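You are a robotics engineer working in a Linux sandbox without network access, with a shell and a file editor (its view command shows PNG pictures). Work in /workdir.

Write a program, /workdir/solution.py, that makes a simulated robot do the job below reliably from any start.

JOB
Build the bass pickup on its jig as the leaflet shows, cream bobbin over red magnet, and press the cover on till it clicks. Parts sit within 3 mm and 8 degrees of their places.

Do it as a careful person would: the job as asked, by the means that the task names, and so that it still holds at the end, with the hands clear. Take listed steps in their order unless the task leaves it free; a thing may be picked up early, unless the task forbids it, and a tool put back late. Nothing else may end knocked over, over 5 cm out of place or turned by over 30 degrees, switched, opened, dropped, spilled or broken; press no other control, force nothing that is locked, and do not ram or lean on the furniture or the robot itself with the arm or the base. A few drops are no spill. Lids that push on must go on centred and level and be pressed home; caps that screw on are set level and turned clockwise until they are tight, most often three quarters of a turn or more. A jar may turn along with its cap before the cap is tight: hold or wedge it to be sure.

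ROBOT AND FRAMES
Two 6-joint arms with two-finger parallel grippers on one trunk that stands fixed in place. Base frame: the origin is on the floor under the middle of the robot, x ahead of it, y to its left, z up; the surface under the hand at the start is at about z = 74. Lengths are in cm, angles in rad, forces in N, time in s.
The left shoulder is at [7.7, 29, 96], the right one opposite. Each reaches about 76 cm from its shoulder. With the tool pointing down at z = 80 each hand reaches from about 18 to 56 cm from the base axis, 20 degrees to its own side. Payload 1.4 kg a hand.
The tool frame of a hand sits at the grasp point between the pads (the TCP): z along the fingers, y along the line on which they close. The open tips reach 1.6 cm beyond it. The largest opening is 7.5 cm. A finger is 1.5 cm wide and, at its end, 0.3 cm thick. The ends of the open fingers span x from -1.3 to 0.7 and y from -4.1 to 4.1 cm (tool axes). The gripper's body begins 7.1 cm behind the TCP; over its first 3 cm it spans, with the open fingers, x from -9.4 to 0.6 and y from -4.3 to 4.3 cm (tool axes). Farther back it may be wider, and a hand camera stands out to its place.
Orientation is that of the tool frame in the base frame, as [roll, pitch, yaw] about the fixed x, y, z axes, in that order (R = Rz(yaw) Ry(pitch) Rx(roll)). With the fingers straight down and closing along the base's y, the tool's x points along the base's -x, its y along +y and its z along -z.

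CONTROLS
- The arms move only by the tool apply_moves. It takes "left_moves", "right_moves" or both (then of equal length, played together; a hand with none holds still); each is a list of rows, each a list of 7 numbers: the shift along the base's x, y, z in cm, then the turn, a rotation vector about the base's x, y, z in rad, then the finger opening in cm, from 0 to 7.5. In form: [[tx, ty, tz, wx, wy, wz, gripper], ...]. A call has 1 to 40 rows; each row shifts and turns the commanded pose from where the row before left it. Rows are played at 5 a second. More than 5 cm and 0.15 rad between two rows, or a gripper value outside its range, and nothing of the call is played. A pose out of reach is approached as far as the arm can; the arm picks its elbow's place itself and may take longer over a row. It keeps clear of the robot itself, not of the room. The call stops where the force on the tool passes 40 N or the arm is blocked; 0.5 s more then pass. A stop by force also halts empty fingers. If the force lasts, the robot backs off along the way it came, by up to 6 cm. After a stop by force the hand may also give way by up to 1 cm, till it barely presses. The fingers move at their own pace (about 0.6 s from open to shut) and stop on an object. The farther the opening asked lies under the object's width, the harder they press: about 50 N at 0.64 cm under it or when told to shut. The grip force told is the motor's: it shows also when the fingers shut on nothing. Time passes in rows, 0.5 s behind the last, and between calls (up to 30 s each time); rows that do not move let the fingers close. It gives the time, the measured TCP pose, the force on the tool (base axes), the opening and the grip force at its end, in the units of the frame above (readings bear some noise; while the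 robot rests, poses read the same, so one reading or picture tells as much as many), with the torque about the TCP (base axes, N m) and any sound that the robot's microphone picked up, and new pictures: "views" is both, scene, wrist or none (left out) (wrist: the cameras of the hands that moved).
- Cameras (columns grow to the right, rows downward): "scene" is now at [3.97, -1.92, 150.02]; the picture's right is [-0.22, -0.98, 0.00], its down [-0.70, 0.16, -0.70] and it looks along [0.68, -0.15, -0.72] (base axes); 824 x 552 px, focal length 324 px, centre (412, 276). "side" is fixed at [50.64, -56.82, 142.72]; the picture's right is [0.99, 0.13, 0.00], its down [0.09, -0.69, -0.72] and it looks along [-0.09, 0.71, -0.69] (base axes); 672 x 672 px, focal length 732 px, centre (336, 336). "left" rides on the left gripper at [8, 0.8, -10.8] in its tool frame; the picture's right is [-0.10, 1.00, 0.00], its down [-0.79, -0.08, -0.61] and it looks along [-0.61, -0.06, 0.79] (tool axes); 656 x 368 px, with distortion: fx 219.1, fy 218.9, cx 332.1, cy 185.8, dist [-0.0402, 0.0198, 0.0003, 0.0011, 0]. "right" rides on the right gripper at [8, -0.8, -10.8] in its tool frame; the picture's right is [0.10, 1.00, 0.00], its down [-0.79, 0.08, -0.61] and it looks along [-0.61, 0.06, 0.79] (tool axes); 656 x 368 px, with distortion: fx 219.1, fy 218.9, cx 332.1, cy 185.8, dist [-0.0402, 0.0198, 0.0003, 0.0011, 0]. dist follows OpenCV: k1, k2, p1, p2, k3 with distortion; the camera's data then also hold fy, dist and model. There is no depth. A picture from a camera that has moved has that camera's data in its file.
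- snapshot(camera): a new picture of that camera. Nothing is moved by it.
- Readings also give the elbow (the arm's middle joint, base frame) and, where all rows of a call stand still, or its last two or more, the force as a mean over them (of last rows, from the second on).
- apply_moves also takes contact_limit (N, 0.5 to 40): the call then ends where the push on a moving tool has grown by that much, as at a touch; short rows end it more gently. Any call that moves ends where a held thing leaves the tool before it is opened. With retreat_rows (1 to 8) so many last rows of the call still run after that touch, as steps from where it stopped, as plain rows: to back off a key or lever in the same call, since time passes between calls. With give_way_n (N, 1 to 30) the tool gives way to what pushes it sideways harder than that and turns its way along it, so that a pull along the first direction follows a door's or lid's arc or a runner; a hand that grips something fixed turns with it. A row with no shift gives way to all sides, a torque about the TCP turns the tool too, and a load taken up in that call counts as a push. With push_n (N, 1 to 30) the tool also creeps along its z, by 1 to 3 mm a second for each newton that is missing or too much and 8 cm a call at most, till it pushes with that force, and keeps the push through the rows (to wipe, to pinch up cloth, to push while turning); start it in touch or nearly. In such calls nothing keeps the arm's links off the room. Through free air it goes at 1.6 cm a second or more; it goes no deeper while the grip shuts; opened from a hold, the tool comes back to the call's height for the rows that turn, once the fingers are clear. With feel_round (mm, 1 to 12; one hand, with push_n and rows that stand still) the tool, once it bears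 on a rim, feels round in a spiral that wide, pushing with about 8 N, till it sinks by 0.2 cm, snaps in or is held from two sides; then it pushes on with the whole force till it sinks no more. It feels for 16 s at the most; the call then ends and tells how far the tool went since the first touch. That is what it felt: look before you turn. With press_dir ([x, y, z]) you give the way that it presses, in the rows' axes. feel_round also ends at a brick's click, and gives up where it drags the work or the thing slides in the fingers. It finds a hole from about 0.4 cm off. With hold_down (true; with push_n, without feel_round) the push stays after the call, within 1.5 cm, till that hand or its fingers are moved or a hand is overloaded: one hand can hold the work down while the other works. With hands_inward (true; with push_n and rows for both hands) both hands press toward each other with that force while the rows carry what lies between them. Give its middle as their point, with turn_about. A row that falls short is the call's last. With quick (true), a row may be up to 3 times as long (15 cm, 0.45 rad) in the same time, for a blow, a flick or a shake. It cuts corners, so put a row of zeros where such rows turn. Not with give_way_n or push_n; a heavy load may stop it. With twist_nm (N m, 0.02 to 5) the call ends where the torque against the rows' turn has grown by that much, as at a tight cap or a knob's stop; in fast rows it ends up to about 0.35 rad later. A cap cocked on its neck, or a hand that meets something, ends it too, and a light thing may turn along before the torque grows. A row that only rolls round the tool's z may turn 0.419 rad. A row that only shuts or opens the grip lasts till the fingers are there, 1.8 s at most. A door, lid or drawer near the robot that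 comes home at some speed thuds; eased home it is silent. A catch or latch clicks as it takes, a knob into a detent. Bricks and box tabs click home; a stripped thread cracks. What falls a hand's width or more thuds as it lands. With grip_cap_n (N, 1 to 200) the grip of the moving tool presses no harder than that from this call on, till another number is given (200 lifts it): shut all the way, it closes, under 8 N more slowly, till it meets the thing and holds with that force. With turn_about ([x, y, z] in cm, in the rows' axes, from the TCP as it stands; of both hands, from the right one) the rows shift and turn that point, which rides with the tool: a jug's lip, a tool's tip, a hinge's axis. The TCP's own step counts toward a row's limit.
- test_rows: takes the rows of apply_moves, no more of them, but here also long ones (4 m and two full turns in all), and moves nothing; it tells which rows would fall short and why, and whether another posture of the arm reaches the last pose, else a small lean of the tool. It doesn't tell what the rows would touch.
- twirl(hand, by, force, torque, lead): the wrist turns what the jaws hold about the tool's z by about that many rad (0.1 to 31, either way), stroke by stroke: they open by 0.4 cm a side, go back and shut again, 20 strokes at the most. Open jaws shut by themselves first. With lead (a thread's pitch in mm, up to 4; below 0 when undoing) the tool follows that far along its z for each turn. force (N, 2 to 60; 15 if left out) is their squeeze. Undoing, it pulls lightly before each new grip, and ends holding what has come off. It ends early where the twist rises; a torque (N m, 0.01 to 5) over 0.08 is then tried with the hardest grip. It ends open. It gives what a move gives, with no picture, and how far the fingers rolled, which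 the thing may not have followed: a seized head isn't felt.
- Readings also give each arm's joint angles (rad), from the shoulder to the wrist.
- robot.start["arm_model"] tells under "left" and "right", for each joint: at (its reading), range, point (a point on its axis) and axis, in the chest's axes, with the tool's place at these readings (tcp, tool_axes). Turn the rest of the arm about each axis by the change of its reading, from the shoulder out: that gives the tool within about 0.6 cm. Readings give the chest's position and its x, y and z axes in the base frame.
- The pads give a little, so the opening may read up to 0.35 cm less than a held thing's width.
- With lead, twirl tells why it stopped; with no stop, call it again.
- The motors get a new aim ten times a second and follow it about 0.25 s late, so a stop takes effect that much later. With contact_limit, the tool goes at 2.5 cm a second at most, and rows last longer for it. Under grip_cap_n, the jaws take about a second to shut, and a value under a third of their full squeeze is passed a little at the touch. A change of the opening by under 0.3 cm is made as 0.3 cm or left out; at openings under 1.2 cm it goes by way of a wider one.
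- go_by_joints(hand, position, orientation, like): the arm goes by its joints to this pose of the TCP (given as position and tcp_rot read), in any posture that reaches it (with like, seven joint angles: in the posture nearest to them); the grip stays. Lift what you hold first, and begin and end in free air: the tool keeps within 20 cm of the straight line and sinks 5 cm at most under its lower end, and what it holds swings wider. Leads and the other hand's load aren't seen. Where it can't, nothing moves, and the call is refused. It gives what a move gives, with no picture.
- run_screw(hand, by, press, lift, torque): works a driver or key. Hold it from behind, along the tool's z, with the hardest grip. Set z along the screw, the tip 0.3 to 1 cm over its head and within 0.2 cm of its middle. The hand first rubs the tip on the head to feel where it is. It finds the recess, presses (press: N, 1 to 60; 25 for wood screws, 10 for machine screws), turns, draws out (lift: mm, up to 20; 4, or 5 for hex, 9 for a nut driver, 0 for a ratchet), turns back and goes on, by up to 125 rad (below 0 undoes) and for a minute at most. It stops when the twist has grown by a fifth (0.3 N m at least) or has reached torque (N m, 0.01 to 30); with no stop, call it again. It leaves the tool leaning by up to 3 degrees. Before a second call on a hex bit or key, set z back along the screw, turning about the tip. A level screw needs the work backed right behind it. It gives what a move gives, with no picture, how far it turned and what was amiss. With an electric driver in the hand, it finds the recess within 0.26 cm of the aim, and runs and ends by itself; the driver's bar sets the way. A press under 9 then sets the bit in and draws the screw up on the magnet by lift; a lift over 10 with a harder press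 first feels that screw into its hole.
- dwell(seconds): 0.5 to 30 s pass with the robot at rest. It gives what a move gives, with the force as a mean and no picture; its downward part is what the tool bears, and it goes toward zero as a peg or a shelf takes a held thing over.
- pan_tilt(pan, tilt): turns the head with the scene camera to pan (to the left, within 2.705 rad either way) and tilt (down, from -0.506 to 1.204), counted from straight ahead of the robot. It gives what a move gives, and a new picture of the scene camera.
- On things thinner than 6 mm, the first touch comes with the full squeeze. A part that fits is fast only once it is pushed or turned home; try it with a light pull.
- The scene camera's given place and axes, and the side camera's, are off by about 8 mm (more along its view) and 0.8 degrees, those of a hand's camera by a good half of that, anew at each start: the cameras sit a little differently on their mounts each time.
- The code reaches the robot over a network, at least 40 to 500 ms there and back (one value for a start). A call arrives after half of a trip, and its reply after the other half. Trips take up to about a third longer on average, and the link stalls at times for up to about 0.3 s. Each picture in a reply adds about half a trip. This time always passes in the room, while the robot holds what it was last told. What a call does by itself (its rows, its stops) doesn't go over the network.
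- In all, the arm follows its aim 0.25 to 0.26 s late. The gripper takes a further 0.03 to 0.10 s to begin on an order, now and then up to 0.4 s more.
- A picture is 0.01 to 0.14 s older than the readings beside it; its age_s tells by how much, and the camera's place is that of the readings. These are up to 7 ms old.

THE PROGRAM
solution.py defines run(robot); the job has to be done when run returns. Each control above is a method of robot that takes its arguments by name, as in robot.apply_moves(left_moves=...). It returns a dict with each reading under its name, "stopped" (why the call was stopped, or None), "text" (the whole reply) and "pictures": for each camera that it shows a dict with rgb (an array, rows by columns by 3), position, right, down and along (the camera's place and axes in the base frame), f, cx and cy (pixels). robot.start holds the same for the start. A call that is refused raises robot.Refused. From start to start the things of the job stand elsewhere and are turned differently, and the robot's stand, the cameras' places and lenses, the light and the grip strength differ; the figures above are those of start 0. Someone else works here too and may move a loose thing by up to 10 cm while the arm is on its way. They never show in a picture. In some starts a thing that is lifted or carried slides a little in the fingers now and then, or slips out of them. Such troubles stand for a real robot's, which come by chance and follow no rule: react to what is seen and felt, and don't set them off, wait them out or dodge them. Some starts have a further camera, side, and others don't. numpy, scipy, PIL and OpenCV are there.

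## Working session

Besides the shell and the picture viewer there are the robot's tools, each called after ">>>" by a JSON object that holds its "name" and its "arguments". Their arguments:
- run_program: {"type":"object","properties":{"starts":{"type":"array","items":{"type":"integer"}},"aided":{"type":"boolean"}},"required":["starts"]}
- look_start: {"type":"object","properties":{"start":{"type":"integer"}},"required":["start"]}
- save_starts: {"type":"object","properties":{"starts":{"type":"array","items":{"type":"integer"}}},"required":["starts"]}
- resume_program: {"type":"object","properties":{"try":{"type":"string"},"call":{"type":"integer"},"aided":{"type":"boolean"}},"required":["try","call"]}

Start 0 reads:
time: 0.0
left_position: [30.4, 12.57, 96.52]
left_tcp_rot: [3.138, -0.025, 3.134]
left_wrist_force: [-0.8, 0.3, 0.0]
left_torque: [-0.02, 0.02, -0.03]
left_opening: 7.49
left_grasp_force: 0.0
left_joint angles: [0.541, 0.269, 0.0, 1.583, 1.312, 1.562, 0.532]
left_elbow: [13.69, 25.38, 121.49]
right_position: [33.88, -20.15, 96.5]
right_tcp_rot: [3.128, 0.005, -3.138]
right_wrist_force: [0.2, 0.6, 0.0]
right_torque: [0.03, 0.01, -0.02]
right_opening: 7.49
right_grasp_force: 0.0
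right_joint angles: [0.29, 0.243, 0.0, 1.611, 1.279, 1.559, 0.286]
right_elbow: [14.01, -27.58, 121.6]
chest position: [-0.01, 0.0, 96.01]
chest axes: [[1.0, 0.0, 0.0], [0.0, 1.0, 0.0], [0.0, 0.0, 1.0]]
head pan, tilt: [-0.22, 0.801]
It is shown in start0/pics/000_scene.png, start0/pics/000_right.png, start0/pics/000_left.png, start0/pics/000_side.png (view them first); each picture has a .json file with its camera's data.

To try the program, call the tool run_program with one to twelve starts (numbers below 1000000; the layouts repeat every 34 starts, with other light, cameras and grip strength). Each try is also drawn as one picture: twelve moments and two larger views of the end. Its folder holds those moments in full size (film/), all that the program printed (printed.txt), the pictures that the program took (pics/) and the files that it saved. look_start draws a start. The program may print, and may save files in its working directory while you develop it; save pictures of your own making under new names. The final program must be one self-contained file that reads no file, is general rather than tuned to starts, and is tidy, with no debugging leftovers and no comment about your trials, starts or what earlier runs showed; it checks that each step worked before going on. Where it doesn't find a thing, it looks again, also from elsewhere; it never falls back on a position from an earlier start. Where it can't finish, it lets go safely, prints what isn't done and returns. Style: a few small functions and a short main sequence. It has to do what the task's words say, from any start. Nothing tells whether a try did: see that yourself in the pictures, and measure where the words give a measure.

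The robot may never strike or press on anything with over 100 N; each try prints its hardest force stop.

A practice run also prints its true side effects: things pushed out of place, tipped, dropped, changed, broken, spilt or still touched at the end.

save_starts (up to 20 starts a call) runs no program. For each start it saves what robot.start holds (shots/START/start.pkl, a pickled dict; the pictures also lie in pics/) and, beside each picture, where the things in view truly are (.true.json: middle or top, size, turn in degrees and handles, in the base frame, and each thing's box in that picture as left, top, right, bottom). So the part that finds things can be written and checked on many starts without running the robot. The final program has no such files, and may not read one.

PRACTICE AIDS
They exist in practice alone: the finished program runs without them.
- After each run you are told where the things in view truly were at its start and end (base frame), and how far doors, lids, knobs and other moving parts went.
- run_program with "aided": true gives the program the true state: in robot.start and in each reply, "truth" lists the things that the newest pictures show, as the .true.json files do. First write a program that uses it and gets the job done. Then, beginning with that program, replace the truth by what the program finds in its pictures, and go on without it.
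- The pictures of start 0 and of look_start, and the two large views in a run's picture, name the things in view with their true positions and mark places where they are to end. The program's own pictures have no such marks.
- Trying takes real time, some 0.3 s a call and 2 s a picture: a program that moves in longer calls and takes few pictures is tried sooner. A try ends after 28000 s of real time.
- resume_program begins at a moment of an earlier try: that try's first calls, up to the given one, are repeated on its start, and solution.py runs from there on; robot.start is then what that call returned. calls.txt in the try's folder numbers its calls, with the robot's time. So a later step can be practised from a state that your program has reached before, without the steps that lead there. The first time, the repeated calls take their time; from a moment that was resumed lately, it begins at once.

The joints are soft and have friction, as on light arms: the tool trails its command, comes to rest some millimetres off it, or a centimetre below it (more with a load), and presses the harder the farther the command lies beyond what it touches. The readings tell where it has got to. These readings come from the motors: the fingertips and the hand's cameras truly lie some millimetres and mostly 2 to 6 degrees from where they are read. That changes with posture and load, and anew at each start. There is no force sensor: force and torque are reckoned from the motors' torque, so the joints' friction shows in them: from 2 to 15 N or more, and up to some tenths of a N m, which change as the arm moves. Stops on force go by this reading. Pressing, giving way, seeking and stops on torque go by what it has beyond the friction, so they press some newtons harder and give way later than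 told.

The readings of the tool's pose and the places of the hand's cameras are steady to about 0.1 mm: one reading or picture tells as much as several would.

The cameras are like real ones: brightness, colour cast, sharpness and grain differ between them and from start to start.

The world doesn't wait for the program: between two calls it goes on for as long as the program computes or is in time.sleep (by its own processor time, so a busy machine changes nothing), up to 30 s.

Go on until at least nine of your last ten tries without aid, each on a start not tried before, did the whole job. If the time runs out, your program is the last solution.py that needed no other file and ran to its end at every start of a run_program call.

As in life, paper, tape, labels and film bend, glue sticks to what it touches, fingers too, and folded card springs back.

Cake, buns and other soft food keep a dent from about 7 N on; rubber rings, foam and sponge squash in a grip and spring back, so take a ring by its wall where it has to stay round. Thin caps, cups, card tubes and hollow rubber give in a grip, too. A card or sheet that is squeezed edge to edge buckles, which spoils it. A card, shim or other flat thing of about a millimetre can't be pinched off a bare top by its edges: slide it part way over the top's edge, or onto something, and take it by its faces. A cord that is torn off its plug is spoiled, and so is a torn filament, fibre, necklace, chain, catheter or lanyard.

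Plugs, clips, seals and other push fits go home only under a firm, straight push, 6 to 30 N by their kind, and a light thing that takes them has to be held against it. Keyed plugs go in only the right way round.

```bash
cd /workdir; ls -laR . | head -60; cat start0/pics/*.json; nproc; python3 -V; pip list 2>/dev/null
```

```text
.:
total 16
drwxr-xr-x  4 agent agent 4096 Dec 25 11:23 .
drwxr-xr-x 22 root  root  4096 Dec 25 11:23 ..
drwxr-xr-x  2 agent agent 4096 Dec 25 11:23 pics
drwxr-xr-x  3 agent agent 4096 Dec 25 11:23 start0

./pics:
total 8
drwxr-xr-x 2 agent agent 4096 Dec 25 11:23 .
drwxr-xr-x 4 agent agent 4096 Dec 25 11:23 ..

./start0:
total 12
drwxr-xr-x 3 agent agent 4096 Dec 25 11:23 .
drwxr-xr-x 4 agent agent 4096 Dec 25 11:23 ..
drwxr-xr-x 2 agent agent 4096 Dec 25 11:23 pics

./start0/pics:
total 2024
drwxr-xr-x 2 agent agent   4096 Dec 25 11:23 .
drwxr-xr-x 3 agent agent   4096 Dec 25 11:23 ..
-rw-r--r-- 1 agent agent    273 Jan  1  1970 000_left.json
-rw-r--r-- 1 agent agent 363179 Jan  1  1970 000_left.png
-rw-r--r-- 1 agent agent    274 Jan  1  1970 000_right.json
-rw-r--r-- 1 agent agent 366333 Jan  1  1970 000_right.png
-rw-r--r-- 1 agent agent    196 Jan  1  1970 000_scene.json
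-rw-r--r-- 1 agent agent 604381 Jan  1  1970 000_scene.png
-rw-r--r-- 1 agent agent    196 Jan  1  1970 000_side.json
-rw-r--r-- 1 agent agent 704979 Jan  1  1970 000_side.png
{"position": [22.6, 13.39, 107.52], "right": [0.106, 0.9944, 0.0007], "down": [0.8002, -0.0857, 0.5936], "along": [0.5903, -0.0623, -0.8047], "f": 219.1, "cx": 332.1, "cy": 185.8, "fy": 218.9, "dist": [-0.0402, 0.0198, 0.0003, 0.0011, 0], "model": "radial", "age_s": 0.053}{"position": [25.93, -21.07, 107.24], "right": [-0.1001, 0.9949, 0.013], "down": [0.7826, 0.0707, 0.6185], "along": [0.6144, 0.0721, -0.7857], "f": 219.1, "cx": 332.1, "cy": 185.8, "fy": 218.9, "dist": [-0.0402, 0.0198, 0.0003, 0.0011, 0], "model": "radial", "age_s": 0.024}{"position": [3.97, -1.92, 150.02], "right": [-0.2188, -0.9758, 0.0], "down": [-0.7009, 0.1572, -0.6957], "along": [0.6788, -0.1522, -0.7183], "f": 324.3, "cx": 412.0, "cy": 276.0, "age_s": 0.052}{"position": [50.64, -56.82, 142.72], "right": [0.9916, 0.1294, 0.0], "down": [0.0899, -0.6884, -0.7197], "along": [-0.0932, 0.7137, -0.6943], "f": 731.8, "cx": 336.0, "cy": 336.0, "age_s": 0.045}2
Python 3.13.15
```

View /workdir/start0/pics/000_scene.png

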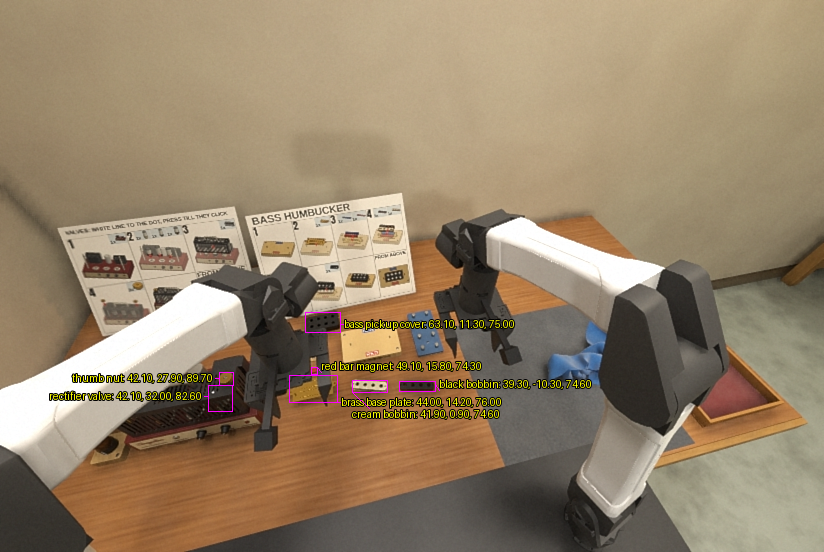

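View /workdir/start0/pics/000_right.png

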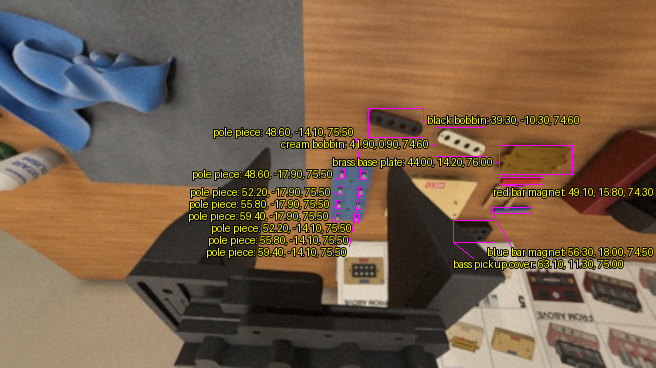

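View /workdir/start0/pics/000_left.png

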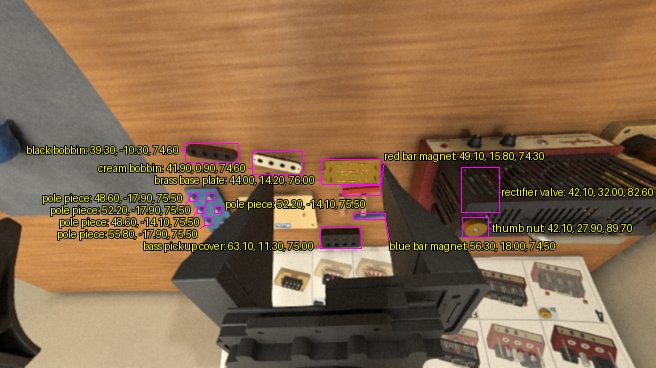

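View /workdir/start0/pics/000_side.png

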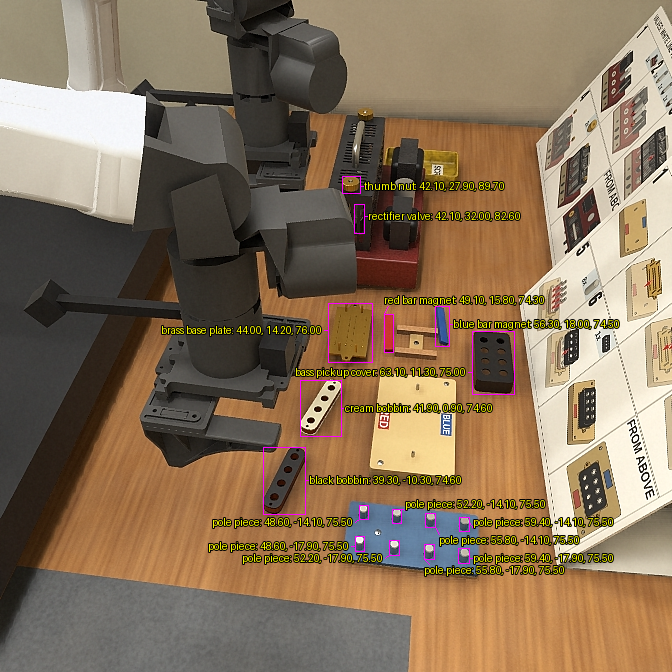

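>>> {"name": "save_starts", "arguments": {"starts": [0,1,2,3,4,5,6,7,8,9,10,11,12,13,14,15,16,17,18,19]}}

```text
shots/0: start.pkl, pics/000_scene.true.json, pics/000_right.true.json, pics/000_left.true.json, pics/000_side.true.json
shots/1: start.pkl, pics/000_scene.true.json, pics/000_right.true.json, pics/000_left.true.json, pics/000_side.true.json
shots/2: start.pkl, pics/000_scene.true.json, pics/000_right.true.json, pics/000_left.true.json, pics/000_side.true.json
shots/3: start.pkl, pics/000_scene.true.json, pics/000_right.true.json, pics/000_left.true.json, pics/000_side.true.json
shots/4: start.pkl, pics/000_scene.true.json, pics/000_right.true.json, pics/000_left.true.json, pics/000_side.true.json
shots/5: start.pkl, pics/000_scene.true.json, pics/000_right.true.json, pics/000_left.true.json, pics/000_side.true.json
shots/6: start.pkl, pics/000_scene.true.json, pics/000_right.true.json, pics/000_left.true.json, pics/000_side.true.json
shots/7: start.pkl, pics/000_scene.true.json, pics/000_right.true.json, pics/000_left.true.json, pics/000_side.true.json
shots/8: start.pkl, pics/000_scene.true.json, pics/000_right.true.json, pics/000_left.true.json, pics/000_side.true.json
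shots/9: start.pkl, pics/000_scene.true.json, pics/000_right.true.json, pics/000_left.true.json, pics/000_side.true.json
shots/10: start.pkl, pics/000_scene.true.json, pics/000_right.true.json, pics/000_left.true.json, pics/000_side.true.json
shots/11: start.pkl, pics/000_scene.true.json, pics/000_right.true.json, pics/000_left.true.json, pics/000_side.true.json
shots/12: start.pkl, pics/000_scene.true.json, pics/000_right.true.json, pics/000_left.true.json, pics/000_side.true.json
shots/13: start.pkl, pics/000_scene.true.json, pics/000_right.true.json, pics/000_left.true.json, pics/000_side.true.json
shots/14: start.pkl, pics/000_scene.true.json, pics/000_right.true.json, pics/000_left.true.json, pics/000_side.true.json
shots/15: start.pkl, pics/000_scene.true.json, pics/000_right.true.json, pics/000_left.true.json, pics/000_side.true.json
shots/16: start.pkl, pics/000_scene.true.json, pics/000_right.true.json, pics/000_left.true.json, pics/000_side.true.json
shots/17: start.pkl, pics/000_scene.true.json, pics/000_right.true.json, pics/000_left.true.json, pics/000_side.true.json
shots/18: start.pkl, pics/000_scene.true.json, pics/000_right.true.json, pics/000_left.true.json, pics/000_side.true.json
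shots/19: start.pkl, pics/000_scene.true.json, pics/000_right.true.json, pics/000_left.true.json, pics/000_side.true.json
```

```bash
cd /workdir; ls -R shots | head -40; cat shots/0/pics/*side*.true.json; python3 -c "
import pickle
d=pickle.load(open('shots/0/start.pkl','rb'))
for k,v in d.items():
    if k=='pictures':
        for c,p in v.items(): print(c,{a:(b.shape if hasattr(b,'shape') and b.size>10 else b) for a,b in p.items()})
    else: print(k,repr(v))
"; python3 -c "import cv2,scipy,numpy;print(cv2.__version__,scipy.__version__,numpy.__version__)"; free -g
```

```text
shots:
0
1
10
11
12
13
14
15
16
17
18
19
2
3
4
5
6
7
8
9

shots/0:
pics
start.pkl

shots/0/pics:
000_left.json
000_left.png
000_left.true.json
000_right.json
000_right.png
000_right.true.json
000_scene.json
000_scene.png
000_scene.true.json
000_side.json
000_side.png
000_side.true.json

{"time_s": 0.0, "things": [{"name": "brass base plate", "centre": [44.0, 14.2, 76.0], "size": [11.4, 5.0, 1.6], "yaw": -90.0, "tilt": 0, "foot_top_z": [75.2, 76.8], "box": [328, 303, 372, 362]}, {"name": "red bar magnet", "centre": [49.1, 15.8, 74.3], "size": [7.2, 1.2, 0.6], "yaw": -86.0, "tilt": 0, "foot_top_z": [74.0, 74.6], "box": [384, 314, 393, 352]}, {"name": "cream bobbin", "centre": [41.9, 0.9, 74.6], "size": [8.6, 2.1, 1.2], "yaw": -107.0, "tilt": 0, "foot_top_z": [74.0, 75.2], "box": [300, 380, 341, 436]}, {"name": "blue bar magnet", "centre": [56.3, 18.0, 74.5], "size": [7.2, 1.2, 0.6], "yaw": -84.0, "tilt": 26, "foot_top_z": [74.0, 75.0], "box": [435, 306, 449, 346]}, {"name": "black bobbin", "centre": [39.3, -10.3, 74.6], "size": [8.6, 2.1, 1.2], "yaw": -103.0, "tilt": 0, "foot_top_z": [74.0, 75.2], "box": [263, 447, 305, 514]}, {"name": "pole piece", "centre": [48.6, -14.1, 75.5], "size": [1.0, 1.0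, 1.8], "yaw": -90.0, "tilt": 0, "foot_top_z": [74.6, 76.4], "box": [359, 505, 368, 519]}, {"name": "pole piece", "centre": [48.6, -17.9, 75.5], "size": [1.0, 1.0, 1.8], "yaw": -90.0, "tilt": 0, "foot_top_z": [74.6, 76.4], "box": [355, 536, 364, 551]}, {"name": "pole piece", "centre": [52.2, -14.1, 75.5], "size": [1.0, 1.0, 1.8], "yaw": -90.0, "tilt": 0, "foot_top_z": [74.6, 76.4], "box": [392, 509, 401, 523]}, {"name": "pole piece", "centre": [52.2, -17.9, 75.5], "size": [1.0, 1.0, 1.8], "yaw": -90.0, "tilt": 0, "foot_top_z": [74.6, 76.4], "box": [389, 540, 399, 555]}, {"name": "pole piece", "centre": [55.8, -14.1, 75.5], "size": [1.0, 1.0, 1.8], "yaw": -90.0, "tilt": 0, "foot_top_z": [74.6, 76.4], "box": [425, 513, 435, 527]}, {"name": "pole piece", "centre": [55.8, -17.9, 75.5], "size": [1.0, 1.0, 1.8], "yaw": -90.0, "tilt": 0, "foot_top_z": [74.6, 76.4], "box": [424, 544, 434, 559]}, {"name": "pole piece", "centre": [59.4, -14.1, 75.5], "size": [1.0, 1.0, 1.8], "yaw": -90.0, "tilt": 0, "foot_top_z": [74.6, 76.4], "box": [459, 517, 469, 531]}, {"name": "pole piece", "centre": [59.4, -17.9, 75.5], "size": [1.0, 1.0, 1.8], "yaw": -90.0, "tilt": 0, "foot_top_z": [74.6, 76.4], "box": [458, 548, 469, 563]}, {"name": "bass pickup cover", "centre": [63.1, 11.3, 75.0], "size": [9.1, 4.8, 2.1], "yaw": -88.0, "tilt": 0, "foot_top_z": [74.0, 76.1], "box": [472, 331, 514, 394]}, {"name": "thumb nut", "centre": [42.1, 27.9, 89.7], "size": [2.4, 2.3, 1.4], "yaw": -90.0, "tilt": 0, "foot_top_z": [89.0, 90.4], "box": [342, 176, 360, 193]}, {"name": "rectifier valve", "centre": [42.1, 32.0, 82.6], "size": [3.2, 3.2, 8.2], "yaw": -90.0, "tilt": 0, "foot_top_z": [78.5, 86.7], "box": [354, 204, 364, 233]}]}stopped None
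text 'time: 0.0\nleft_position: [30.4, 12.57, 96.52]\nleft_tcp_rot: [3.138, -0.025, 3.134]\nleft_wrist_force: [-0.8, 0.3, 0.0]\nleft_torque: [-0.02, 0.02, -0.03]\nleft_opening: 7.49\nleft_grasp_force: 0.0\nleft_joint angles: [0.541, 0.269, 0.0, 1.583, 1.312, 1.562, 0.532]\nleft_elbow: [13.69, 25.38, 121.49]\nright_position: [33.88, -20.15, 96.5]\nright_tcp_rot: [3.128, 0.005, -3.138]\nright_wrist_force: [0.2, 0.6, 0.0]\nright_torque: [0.03, 0.01, -0.02]\nright_opening: 7.49\nright_grasp_force: 0.0\nright_joint angles: [0.29, 0.243, 0.0, 1.611, 1.279, 1.559, 0.286]\nright_elbow: [14.01, -27.58, 121.6]\nchest position: [-0.01, 0.0, 96.01]\nchest axes: [[1.0, 0.0, 0.0], [0.0, 1.0, 0.0], [0.0, 0.0, 1.0]]\nhead pan, tilt: [-0.22, 0.801]'
time 0.0
left_position [30.4, 12.57, 96.52]
left_tcp_rot [3.138, -0.025, 3.134]
left_wrist_force [-0.8, 0.3, 0.0]
left_torque [-0.02, 0.02, -0.03]
left_opening 7.49
left_grasp_force 0.0
left_joint angles [0.541, 0.269, 0.0, 1.583, 1.312, 1.562, 0.532]
left_elbow [13.69, 25.38, 121.49]
right_position [33.88, -20.15, 96.5]
right_tcp_rot [3.128, 0.005, -3.138]
right_wrist_force [0.2, 0.6, 0.0]
right_torque [0.03, 0.01, -0.02]
right_opening 7.49
right_grasp_force 0.0
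right_joint angles [0.29, 0.243, 0.0, 1.611, 1.279, 1.559, 0.286]
right_elbow [14.01, -27.58, 121.6]
chest position [-0.01, 0.0, 96.01]
chest axes [[1.0, 0.0, 0.0], [0.0, 1.0, 0.0], [0.0, 0.0, 1.0]]
head pan, tilt [-0.22, 0.801]
scene {'position': array([  3.97,  -1.92, 150.02]), 'right': array([-0.2188, -0.9758,  0.    ]), 'down': array([-0.7009,  0.1572, -0.6957]), 'along': array([ 0.6788, -0.1522, -0.7183]), 'f': 324.3, 'cx': 412.0, 'cy': 276.0, 'age_s': 0.052, 'rgb': (552, 824, 3)}
right {'position': array([ 25.93, -21.07, 107.24]), 'right': array([-0.1001,  0.9949,  0.013 ]), 'down': array([0.7826, 0.0707, 0.6185]), 'along': array([ 0.6144,  0.0721, -0.7857]), 'f': 219.1, 'cx': 332.1, 'cy': 185.8, 'fy': 218.9, 'dist': array([-0.0402,  0.0198,  0.0003,  0.0011,  0.    ]), 'model': 'radial', 'age_s': 0.024, 'rgb': (368, 656, 3)}
left {'position': array([ 22.6 ,  13.39, 107.52]), 'right': array([1.060e-01, 9.944e-01, 7.000e-04]), 'down': array([ 0.8002, -0.0857,  0.5936]), 'along': array([ 0.5903, -0.0623, -0.8047]), 'f': 219.1, 'cx': 332.1, 'cy': 185.8, 'fy': 218.9, 'dist': array([-0.0402,  0.0198,  0.0003,  0.0011,  0.    ]), 'model': 'radial', 'age_s': 0.053, 'rgb': (368, 656, 3)}
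side {'position': array([ 50.64, -56.82, 142.72]), 'right': array([0.9916, 0.1294, 0.    ]), 'down': array([ 0.0899, -0.6884, -0.7197]), 'along': array([-0.0932,  0.7137, -0.6943]), 'f': 731.8, 'cx': 336.0, 'cy': 336.0, 'age_s': 0.045, 'rgb': (672, 672, 3)}
arm_model {'left': {'at': [0.54035, 0.26826, 0.0, 1.58371, 1.31249, 1.56155, 0.53285], 'range': [[-2.58309, 3.01942], [-1.53589, 2.05949], [0.0, 0.0], [0.03491, 3.05433], [-1.53589, 1.53589], [0.03491, 3.10669], [-2.05949, 2.05949]], 'point': [[6.0, 30.0, -4.09], [7.71, 28.97, 0.0], [7.71, 28.97, 0.0], [13.71, 25.37, 25.46], [35.33, 12.4, 24.42], [38.57, 10.46, 16.93], [35.09, 12.5, 13.49]], 'axis': [[0.0, 0.0, -1.0], [0.5145, 0.8575, 0.0], [0.0, 0.0, 0.0], [0.5145, 0.8575, 0.0], [0.5145, 0.8575, 0.0], [0.8573, -0.5144, -0.023], [0.0244, -0.0039, 0.9997]], 'slides': [False, False, False, False, False, False, False], 'tcp': [30.38, 12.59, 0.51], 'tool_axes': [[-0.9997, 0.0075, 0.0244], [0.0076, 1.0, 0.0037], [-0.0244, 0.0039, -0.9997]]}, 'right': {'at': [0.29042, 0.24173, 0.0, 1.61181, 1.27863, 1.55823, 0.28676], 'range': [[-2.58309, 3.01942], [-1.53589, 2.05949], [0.0, 0.0], [0.03491, 3.05433], [-1.53589, 1.53589], [0.03491, 3.10669], [-2.05949, 2.05949]], 'point': [[6.0, -30.0, -4.09], [7.92, -29.42, 0.0], [7.92, -29.42, 0.0], [13.97, -27.61, 25.63], [38.12, -20.4, 24.56], [41.97, -19.25, 17.19], [38.2, -20.33, 13.63]], 'axis': [[0.0, 0.0, 1.0], [-0.2864, 0.9581, 0.0], [0.0, 0.0, 0.0], [-0.2864, 0.9581, 0.0], [-0.2864, 0.9581, 0.0], [-0.9581, -0.2864, -0.0094], [0.0054, 0.0147, -0.9999]], 'slides': [False, False, False, False, False, False, False], 'tcp': [33.88, -20.15, 0.51], 'tool_axes': [[-1.0, -0.0037, -0.0055], [-0.0037, 0.9999, 0.0147], [0.0054, 0.0147, -0.9999]]}}
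4.12.0 1.16.1 2.3.5
               total        used        free      shared  buff/cache   available
Mem:               3           0           3           0           0           3
Swap:              0           0           0
```

```bash
cd /workdir; cat > tl.py <<'E'
import json,glob,pickle,sys
for s in range(int(sys.argv[1]),int(sys.argv[2])):
    th={}
    for f in sorted(glob.glob(f'shots/{s}/pics/*.true.json')):
        for t in json.load(open(f))['things']:
            th[(t['name'],tuple(t['centre']))]=t
    d=pickle.load(open(f'shots/{s}/start.pkl','rb'))
    print('==',s,list(d['pictures']),d['left_position'],d['right_position'],d['head pan, tilt'])
    pp=[k[1] for k in th if k[0]=='pole piece']
    for k,t in sorted(th.items()):
        if k[0]!='pole piece': print('   ',t['name'],t['centre'],t['size'],t['yaw'],t['tilt'])
    print('    poles',len(pp),sorted(pp)[:1],sorted(pp)[-1:])
E
python3 tl.py 0 20
```

```text
== 0 ['scene', 'right', 'left', 'side'] [30.4, 12.57, 96.52] [33.88, -20.15, 96.5] [-0.22, 0.801]
    bass pickup cover [63.1, 11.3, 75.0] [9.1, 4.8, 2.1] -88.0 0
    black bobbin [39.3, -10.3, 74.6] [8.6, 2.1, 1.2] -103.0 0
    blue bar magnet [56.3, 18.0, 74.5] [7.2, 1.2, 0.6] -84.0 26
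    brass base plate [44.0, 14.2, 76.0] [11.4, 5.0, 1.6] -90.0 0
    cream bobbin [41.9, 0.9, 74.6] [8.6, 2.1, 1.2] -107.0 0
    rectifier valve [42.1, 32.0, 82.6] [3.2, 3.2, 8.2] -90.0 0
    red bar magnet [49.1, 15.8, 74.3] [7.2, 1.2, 0.6] -86.0 0
    thumb nut [42.1, 27.9, 89.7] [2.4, 2.3, 1.4] -90.0 0
    poles 8 [(48.6, -17.9, 75.5)] [(59.4, -14.1, 75.5)]
== 1 ['scene', 'right', 'left', 'side'] [27.26, 44.72, 99.37] [25.03, -47.87, 98.27] [0.152, 1.028]
    bass pickup cover [60.4, 12.7, 75.0] [9.1, 4.8, 2.1] -88.0 0
    black bobbin [34.2, -2.1, 74.6] [8.6, 2.1, 1.2] -94.0 0
    blue bar magnet [55.0, 13.8, 75.2] [7.2, 1.2, 0.6] -92.0 0
    brass base plate [44.0, 14.2, 76.0] [11.4, 5.0, 1.6] -90.0 0
    cream bobbin [40.3, -1.1, 74.6] [8.6, 2.1, 1.2] -67.0 0
    red bar magnet [48.9, 18.0, 74.3] [7.2, 1.2, 0.6] -83.0 0
    thumb nut [42.1, 48.1, 89.7] [2.4, 2.3, 1.4] -90.0 0
    valve cage [42.1, 38.0, 86.0] [22.6, 6.2, 12.8] -90.0 0
    poles 8 [(48.6, -17.9, 75.5)] [(59.4, -14.1, 75.5)]
== 2 ['scene', 'right', 'left', 'side'] [27.21, 44.69, 96.22] [24.89, -47.66, 102.1] [0.264, 1.089]
    bass pickup cover [60.7, 15.8, 75.0] [9.1, 4.8, 2.1] -97.0 0
    black bobbin [44.7, -8.1, 74.6] [8.6, 2.1, 1.2] -81.0 0
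    blue bar magnet [55.3, 13.8, 75.2] [7.2, 1.2, 0.6] -92.0 0
    brass base plate [44.0, 14.2, 76.0] [11.4, 5.0, 1.6] -90.0 0
    cream bobbin [38.5, -0.5, 74.6] [8.6, 2.1, 1.2] -112.0 0
    red bar magnet [49.2, 16.3, 74.3] [7.2, 1.2, 0.6] -95.0 0
    thumb nut [42.1, 48.1, 89.7] [2.4, 2.3, 1.4] -90.0 0
    valve cage [42.1, 38.0, 86.0] [22.6, 6.2, 12.8] -90.0 0
    poles 8 [(48.6, -17.9, 75.5)] [(59.4, -14.1, 75.5)]
== 3 ['scene', 'right', 'left', 'side'] [27.64, 44.94, 101.49] [33.18, -21.32, 96.5] [-0.052, 1.007]
    bass pickup cover [61.6, 15.2, 75.0] [9.1, 4.8, 2.1] -83.0 0
    black bobbin [38.6, -11.0, 74.6] [8.6, 2.1, 1.2] -70.0 0
    blue bar magnet [56.4, 13.8, 74.6] [7.2, 1.2, 0.6] -90.0 90
    brass base plate [44.0, 14.2, 76.0] [11.4, 5.0, 1.6] -90.0 0
    cream bobbin [41.0, 0.3, 74.6] [8.6, 2.1, 1.2] -102.0 0
    red bar magnet [50.4, 14.6, 75.2] [7.2, 1.2, 0.6] -86.0 0
    thumb nut [42.1, 48.1, 89.7] [2.4, 2.3, 1.4] -90.0 0
    valve cage [42.1, 38.0, 86.0] [22.6, 6.2, 12.8] -90.0 0
    poles 8 [(48.6, -17.9, 75.5)] [(59.4, -14.1, 75.5)]
== 4 ['scene', 'right', 'left', 'side'] [31.94, 9.54, 96.57] [33.69, -19.98, 96.72] [-0.286, 0.89]
    bass pickup cover [64.5, 11.4, 75.0] [9.1, 4.8, 2.1] -104.0 0
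    black bobbin [40.7, -15.3, 74.6] [8.6, 2.1, 1.2] -54.0 0
    blue bar magnet [57.3, 14.1, 74.3] [7.2, 1.2, 0.6] -89.0 0
    brass base plate [44.0, 14.2, 76.0] [11.4, 5.0, 1.6] -90.0 0
    cream bobbin [42.9, -0.9, 74.6] [8.6, 2.1, 1.2] -109.0 0
    rectifier valve [42.1, 32.0, 82.6] [3.2, 3.2, 8.2] -90.0 0
    red bar magnet [49.5, 14.2, 74.3] [7.2, 1.2, 0.6] -89.0 0
    thumb nut [42.1, 27.9, 89.7] [2.4, 2.3, 1.4] -90.0 0
    poles 8 [(48.6, -17.9, 75.5)] [(59.4, -14.1, 75.5)]
== 5 ['scene', 'right', 'left', 'side'] [30.5, 13.7, 100.17] [25.27, -47.76, 102.08] [-0.075, 0.997]
    bass pickup cover [61.9, 7.3, 75.0] [9.1, 4.8, 2.1] -74.0 0
    black bobbin [40.8, -10.3, 74.6] [8.6, 2.1, 1.2] -88.0 0
    blue bar magnet [55.3, 14.5, 75.2] [7.2, 1.2, 0.6] -88.0 0
    brass base plate [44.0, 14.2, 76.0] [11.4, 5.0, 1.6] -90.0 0
    cream bobbin [41.0, 0.1, 74.6] [8.6, 2.1, 1.2] -99.0 0
    rectifier valve [42.1, 32.0, 82.6] [3.2, 3.2, 8.2] -90.0 0
    red bar magnet [50.9, 14.2, 75.2] [7.2, 1.2, 0.6] -90.0 0
    thumb nut [42.1, 27.9, 89.7] [2.4, 2.3, 1.4] -90.0 0
    poles 8 [(48.6, -17.9, 75.5)] [(59.4, -14.1, 75.5)]
== 6 ['scene', 'right', 'left', 'side'] [30.57, 13.11, 96.5] [25.2, -47.64, 96.37] [0.127, 1.021]
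    bass pickup cover [62.3, 15.9, 75.0] [9.1, 4.8, 2.1] -88.0 0
    black bobbin [37.2, -9.6, 74.6] [8.6, 2.1, 1.2] -76.0 0
    blue bar magnet [57.2, 12.4, 74.3] [7.2, 1.2, 0.6] -92.0 0
    brass base plate [44.0, 14.2, 76.0] [11.4, 5.0, 1.6] -90.0 0
    cream bobbin [41.0, 2.4, 74.6] [8.6, 2.1, 1.2] -78.0 0Traceback (most recent call last):
  File "/workdir/tl.py", line 11, in <module>
    if k[0]!='pole piece': print('   ',t['name'],t['centre'],t['size'],t['yaw'],t['tilt'])
                                                             ~^^^^^^^^
KeyError: 'size'
```

```bash
cd /workdir; python3 -c "
import cv2,numpy as np
ims=[]
for s in range(20):
    im=cv2.imread(f'shots/{s}/pics/000_scene.png')[150:500,130:700]
    cv2.putText(im,str(s),(5,25),0,1,(0,0,255),2)
    ims.append(im)
for k in range(2):
    g=ims[k*9:k*9+9]
    cv2.imwrite(f'm{k}.png',np.vstack([np.hstack(g[i*3:i*3+3]) for i in range(3)]))
"
```

```text
(no output)
```

```bash
cd /workdir; sed -i "s/t\['size'\],t\['yaw'\],t\['tilt'\]/t.get('size'),t.get('yaw'),t.get('tilt')/" tl.py; python3 tl.py 6 20 | grep -v -e thumb -e valve
```

```text
== 6 ['scene', 'right', 'left', 'side'] [30.57, 13.11, 96.5] [25.2, -47.64, 96.37] [0.127, 1.021]
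    bass pickup cover [62.3, 15.9, 75.0] [9.1, 4.8, 2.1] -88.0 0
    black bobbin [37.2, -9.6, 74.6] [8.6, 2.1, 1.2] -76.0 0
    blue bar magnet [57.2, 12.4, 74.3] [7.2, 1.2, 0.6] -92.0 0
    brass base plate [44.0, 14.2, 76.0] [11.4, 5.0, 1.6] -90.0 0
    cream bobbin [41.0, 2.4, 74.6] [8.6, 2.1, 1.2] -78.0 0
    flannel [35.5, -53.4, 76.0] None None None
    red bar magnet [48.3, 13.1, 74.3] [7.2, 1.2, 0.6] -86.0 180
    poles 8 [(48.6, -17.9, 75.5)] [(59.4, -14.1, 75.5)]
== 7 ['scene', 'right', 'left', 'side'] [31.74, 10.89, 96.55] [25.03, -47.45, 96.36] [0.126, 1.056]
    bass pickup cover [62.2, 15.0, 75.0] [9.1, 4.8, 2.1] -97.0 0
    black bobbin [43.5, -5.9, 74.6] [8.6, 2.1, 1.2] -78.0 0
    blue bar magnet [54.9, 14.3, 75.2] [7.2, 1.2, 0.6] -85.0 0
    brass base plate [44.0, 14.2, 76.0] [11.4, 5.0, 1.6] -90.0 0
    cream bobbin [38.0, -3.4, 74.6] [8.6, 2.1, 1.2] -103.0 0
    flannel [35.5, -53.4, 76.0] None None None
    red bar magnet [51.4, 14.3, 75.2] [7.2, 1.2, 0.6] -87.0 0
    poles 8 [(48.6, -17.9, 75.5)] [(59.4, -14.1, 75.5)]
== 8 ['scene', 'right', 'left', 'side'] [31.12, 12.8, 96.48] [28.62, -17.13, 102.7] [0.049, 0.998]
    bass pickup cover [61.1, 15.3, 75.0] [9.1, 4.8, 2.1] -69.0 0
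    black bobbin [44.2, -8.2, 74.6] [8.6, 2.1, 1.2] -96.0 0
    blue bar magnet [55.1, 14.2, 75.2] [7.2, 1.2, 0.6] -90.0 0
    brass base plate [44.0, 14.2, 76.0] [11.4, 5.0, 1.6] -90.0 0
    cream bobbin [39.4, 1.7, 74.6] [8.6, 2.1, 1.2] -83.0 0
    red bar magnet [50.9, 14.2, 75.2] [7.2, 1.2, 0.6] -90.0 0
    poles 8 [(48.6, -17.9, 75.5)] [(59.4, -14.1, 75.5)]
== 9 ['scene', 'right', 'left', 'side'] [27.26, 44.57, 96.33] [24.83, -47.73, 101.27] [-0.185, 0.902]
    bass pickup cover [62.8, 14.1, 75.0] [9.1, 4.8, 2.1] -85.0 0
    black bobbin [45.5, -8.8, 74.6] [8.6, 2.1, 1.2] -90.0 0
    blue bar magnet [57.1, 11.9, 74.3] [7.2, 1.2, 0.6] -91.0 0
    brass base plate [44.0, 14.2, 76.0] [11.4, 5.0, 1.6] -90.0 0
    cream bobbin [38.7, 1.7, 74.6] [8.6, 2.1, 1.2] -96.0 0
    red bar magnet [49.2, 13.7, 74.3] [7.2, 1.2, 0.6] -94.0 0
    poles 8 [(48.6, -17.9, 75.5)] [(59.4, -14.1, 75.5)]
== 10 ['scene', 'right', 'left', 'side'] [30.46, 13.67, 96.53] [25.27, -47.3, 96.21] [-0.016, 0.997]
    bass pickup cover [62.1, 8.1, 75.0] [9.1, 4.8, 2.1] -86.0 0
    black bobbin [43.9, -12.7, 74.6] [8.6, 2.1, 1.2] -98.0 0
    blue bar magnet [56.8, 18.2, 74.3] [7.2, 1.2, 0.6] -99.0 0
    brass base plate [44.0, 14.2, 76.0] [11.4, 5.0, 1.6] -90.0 0
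    cream bobbin [39.9, 0.6, 74.6] [8.6, 2.1, 1.2] -104.0 0
    flannel [35.5, -53.4, 76.0] None None None
    red bar magnet [49.6, 16.2, 74.3] [7.2, 1.2, 0.6] -88.0 0
    poles 8 [(48.6, -17.9, 75.5)] [(59.4, -14.1, 75.5)]
== 11 ['scene', 'right', 'left', 'side'] [26.05, 8.96, 100.26] [25.46, -47.56, 99.32] [0.333, 1.19]
    bass pickup cover [63.5, 4.3, 75.0] [9.1, 4.8, 2.1] -79.0 0
    black bobbin [38.0, -10.1, 74.6] [8.6, 2.1, 1.2] -112.0 0
    blue bar magnet [56.6, 18.9, 74.3] [7.2, 1.2, 0.6] -81.0 0
    brass base plate [44.0, 14.2, 76.0] [11.4, 5.0, 1.6] -90.0 0
    cream bobbin [40.7, 1.9, 74.6] [8.6, 2.1, 1.2] -89.0 0
    flannel [35.5, -53.4, 76.0] None None None
    red bar magnet [49.4, 12.1, 74.3] [7.2, 1.2, 0.6] -96.0 0
    poles 8 [(48.6, -17.9, 75.5)] [(59.4, -14.1, 75.5)]
== 12 ['scene', 'right', 'left', 'side'] [27.33, 44.56, 98.48] [25.11, -47.69, 96.35] [-0.175, 1.042]
    bass pickup cover [61.2, 15.0, 75.0] [9.1, 4.8, 2.1] -86.0 0
    black bobbin [40.3, -15.2, 74.6] [8.6, 2.1, 1.2] -116.0 0
    blue bar magnet [55.7, 14.3, 75.2] [7.2, 1.2, 0.6] -93.0 0
    brass base plate [44.0, 14.2, 76.0] [11.4, 5.0, 1.6] -90.0 0
    cream bobbin [43.6, 0.1, 74.6] [8.6, 2.1, 1.2] -69.0 0
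    red bar magnet [51.5, 14.2, 75.2] [7.2, 1.2, 0.6] -86.0 0
    poles 8 [(48.6, -17.9, 75.5)] [(59.4, -14.1, 75.5)]
== 13 ['scene', 'right', 'left', 'side'] [32.54, 9.13, 96.58] [25.22, -47.59, 96.29] [0.391, 1.101]
    bass pickup cover [62.5, 14.9, 75.0] [9.1, 4.8, 2.1] -95.0 0
    black bobbin [36.5, 2.0, 74.6] [8.6, 2.1, 1.2] -68.0 0
    blue bar magnet [56.8, 16.7, 74.3] [7.2, 1.2, 0.6] -83.0 0
    brass base plate [44.0, 14.2, 76.0] [11.4, 5.0, 1.6] -90.0 0
    cream bobbin [42.3, 0.6, 74.6] [8.6, 2.1, 1.2] -91.0 0
    flannel [35.5, -53.4, 76.0] None None None
    red bar magnet [48.9, 11.9, 74.3] [7.2, 1.2, 0.6] -92.0 0
    poles 8 [(48.6, -17.9, 75.5)] [(59.4, -14.1, 75.5)]
== 14 ['scene', 'right', 'left', 'side'] [31.51, 10.74, 96.52] [25.04, -47.53, 96.39] [0.131, 0.965]
    bass pickup cover [65.9, 6.6, 75.0] [9.1, 4.8, 2.1] -68.0 0
    black bobbin [40.2, -13.0, 74.6] [8.6, 2.1, 1.2] -75.0 0
    blue bar magnet [55.5, 14.4, 75.2] [7.2, 1.2, 0.6] -89.0 0
    brass base plate [44.0, 14.2, 76.0] [11.4, 5.0, 1.6] -90.0 0
    cream bobbin [41.7, 2.2, 74.6] [8.6, 2.1, 1.2] -97.0 0
    flannel [35.5, -53.4, 76.0] None None None
    red bar magnet [51.2, 14.2, 75.2] [7.2, 1.2, 0.6] -89.0 0
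    poles 8 [(48.6, -17.9, 75.5)] [(59.4, -14.1, 75.5)]
== 15 ['scene', 'right', 'left', 'side'] [31.49, 10.93, 96.57] [34.26, -19.54, 96.52] [0.016, 1.019]
    bass pickup cover [64.5, 5.4, 75.0] [9.1, 4.8, 2.1] -76.0 0
    black bobbin [35.0, 1.4, 74.6] [8.6, 2.1, 1.2] -58.0 0
    blue bar magnet [55.1, 14.2, 75.2] [7.2, 1.2, 0.6] -90.0 0
    brass base plate [44.0, 14.2, 76.0] [11.4, 5.0, 1.6] -90.0 0
    cream bobbin [45.3, 1.1, 74.6] [8.6, 2.1, 1.2] -95.0 0
    red bar magnet [50.4, 18.0, 75.0] [7.2, 1.2, 0.6] -98.0 11
    poles 8 [(48.6, -17.9, 75.5)] [(59.4, -14.1, 75.5)]
== 16 ['scene', 'right', 'left', 'side'] [31.03, 12.68, 96.54] [33.55, -20.91, 96.48] [0.133, 1.028]
    bass pickup cover [61.6, 12.7, 75.0] [9.1, 4.8, 2.1] -89.0 0
    black bobbin [39.9, -10.0, 74.6] [8.6, 2.1, 1.2] -69.0 0
    blue bar magnet [55.8, 15.2, 75.1] [7.2, 1.2, 0.6] -74.0 12
    brass base plate [44.0, 14.2, 76.0] [11.4, 5.0, 1.6] -90.0 0
    cream bobbin [43.4, 2.0, 74.6] [8.6, 2.1, 1.2] -68.0 0
    red bar magnet [50.9, 14.2, 75.2] [7.2, 1.2, 0.6] -90.0 0
    poles 8 [(48.6, -17.9, 75.5)] [(59.4, -14.1, 75.5)]
== 17 ['scene', 'right', 'left', 'side'] [31.11, 12.77, 96.49] [24.95, -47.85, 96.39] [0.206, 0.956]
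    bass pickup cover [61.4, 19.2, 75.0] [9.1, 4.8, 2.1] -85.0 0
    black bobbin [43.5, -11.1, 74.6] [8.6, 2.1, 1.2] -71.0 0
    blue bar magnet [54.4, 13.7, 75.2] [7.2, 1.2, 0.6] -94.0 0
    brass base plate [44.0, 14.2, 76.0] [11.4, 5.0, 1.6] -90.0 0
    cream bobbin [39.3, 1.5, 74.6] [8.6, 2.1, 1.2] -109.0 0
    flannel [35.5, -53.4, 76.0] None None None
    red bar magnet [49.2, 13.5, 74.3] [7.2, 1.2, 0.6] -85.0 0
    poles 8 [(48.6, -17.9, 75.5)] [(59.4, -14.1, 75.5)]
== 18 ['scene', 'right', 'left', 'side'] [32.56, 8.74, 96.56] [25.03, -47.57, 96.27] [0.152, 0.869]
    bass pickup cover [63.2, 12.6, 75.0] [9.1, 4.8, 2.1] -76.0 0
    black bobbin [41.0, -8.3, 74.6] [8.6, 2.1, 1.2] -89.0 0
    blue bar magnet [56.8, 15.8, 74.3] [7.2, 1.2, 0.6] -90.0 0
    brass base plate [44.0, 14.2, 76.0] [11.4, 5.0, 1.6] -90.0 0
    cream bobbin [38.4, 2.0, 74.6] [8.6, 2.1, 1.2] -58.0 0
    flannel [35.5, -53.4, 76.0] None None None
    red bar magnet [50.2, 14.3, 75.2] [7.2, 1.2, 0.6] -93.0 0
    poles 8 [(48.6, -17.9, 75.5)] [(59.4, -14.1, 75.5)]
== 19 ['scene', 'right', 'left', 'side'] [27.24, 44.82, 99.69] [25.14, -47.82, 100.18] [0.169, 1.044]
    bass pickup cover [64.1, 17.4, 75.0] [9.1, 4.8, 2.1] -94.0 0
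    black bobbin [44.3, -12.0, 74.6] [8.6, 2.1, 1.2] -97.0 0
    blue bar magnet [54.7, 14.0, 75.2] [7.2, 1.2, 0.6] -95.0 0
    brass base plate [44.0, 14.2, 76.0] [11.4, 5.0, 1.6] -90.0 0
    cream bobbin [41.3, 0.9, 74.6] [8.6, 2.1, 1.2] -80.0 0
    red bar magnet [50.3, 14.6, 75.2] [7.2, 1.2, 0.6] -100.0 0
    poles 8 [(48.6, -17.9, 75.5)] [(59.4, -14.1, 75.5)]
```

View /workdir/m0.png

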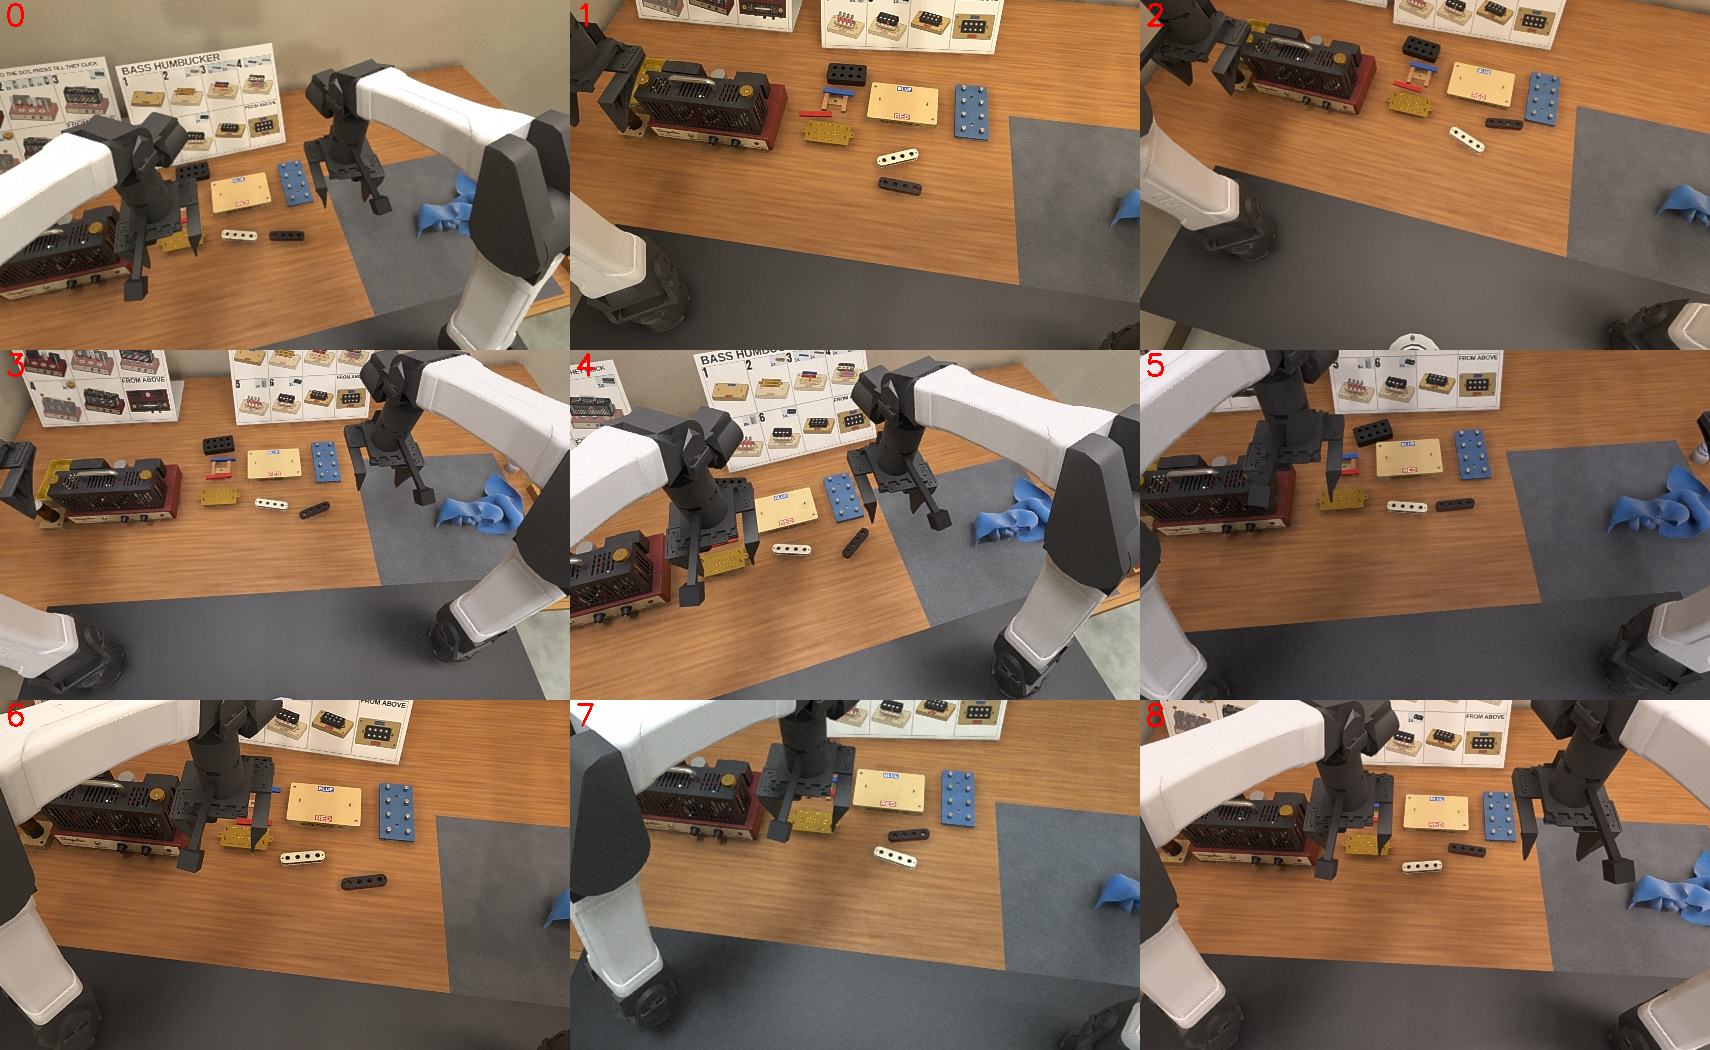

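View /workdir/shots/1/pics/000_side.png

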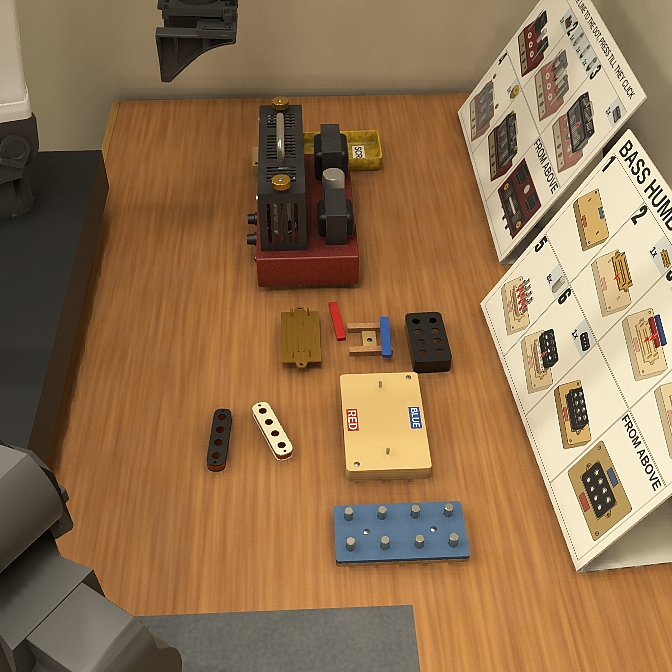

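>>> {"name": "save_starts", "arguments": {"starts": [20,21,22,23,24,25,26,27,28,29,30,31,32,33,34,35,36,37,38,39]}}

```text
shots/20: start.pkl, pics/000_scene.true.json, pics/000_right.true.json, pics/000_left.true.json, pics/000_side.true.json
shots/21: start.pkl, pics/000_scene.true.json, pics/000_right.true.json, pics/000_left.true.json, pics/000_side.true.json
shots/22: start.pkl, pics/000_scene.true.json, pics/000_right.true.json, pics/000_left.true.json, pics/000_side.true.json
shots/23: start.pkl, pics/000_scene.true.json, pics/000_right.true.json, pics/000_left.true.json, pics/000_side.true.json
shots/24: start.pkl, pics/000_scene.true.json, pics/000_right.true.json, pics/000_left.true.json, pics/000_side.true.json
shots/25: start.pkl, pics/000_scene.true.json, pics/000_right.true.json, pics/000_left.true.json, pics/000_side.true.json
shots/26: start.pkl, pics/000_scene.true.json, pics/000_right.true.json, pics/000_left.true.json, pics/000_side.true.json
shots/27: start.pkl, pics/000_scene.true.json, pics/000_right.true.json, pics/000_left.true.json, pics/000_side.true.json
shots/28: start.pkl, pics/000_scene.true.json, pics/000_right.true.json, pics/000_left.true.json, pics/000_side.true.json
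shots/29: start.pkl, pics/000_scene.true.json, pics/000_right.true.json, pics/000_left.true.json, pics/000_side.true.json
shots/30: start.pkl, pics/000_scene.true.json, pics/000_right.true.json, pics/000_left.true.json, pics/000_side.true.json
shots/31: start.pkl, pics/000_scene.true.json, pics/000_right.true.json, pics/000_left.true.json, pics/000_side.true.json
shots/32: start.pkl, pics/000_scene.true.json, pics/000_right.true.json, pics/000_left.true.json, pics/000_side.true.json
shots/33: start.pkl, pics/000_scene.true.json, pics/000_right.true.json, pics/000_left.true.json, pics/000_side.true.json
shots/34: start.pkl, pics/000_scene.true.json, pics/000_right.true.json, pics/000_left.true.json, pics/000_side.true.json
shots/35: start.pkl, pics/000_scene.true.json, pics/000_right.true.json, pics/000_left.true.json, pics/000_side.true.json
shots/36: start.pkl, pics/000_scene.true.json, pics/000_right.true.json, pics/000_left.true.json, pics/000_side.true.json
shots/37: start.pkl, pics/000_scene.true.json, pics/000_right.true.json, pics/000_left.true.json, pics/000_side.true.json
shots/38: start.pkl, pics/000_scene.true.json, pics/000_right.true.json, pics/000_left.true.json, pics/000_side.true.json
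shots/39: start.pkl, pics/000_scene.true.json, pics/000_right.true.json, pics/000_left.true.json, pics/000_side.true.json
```

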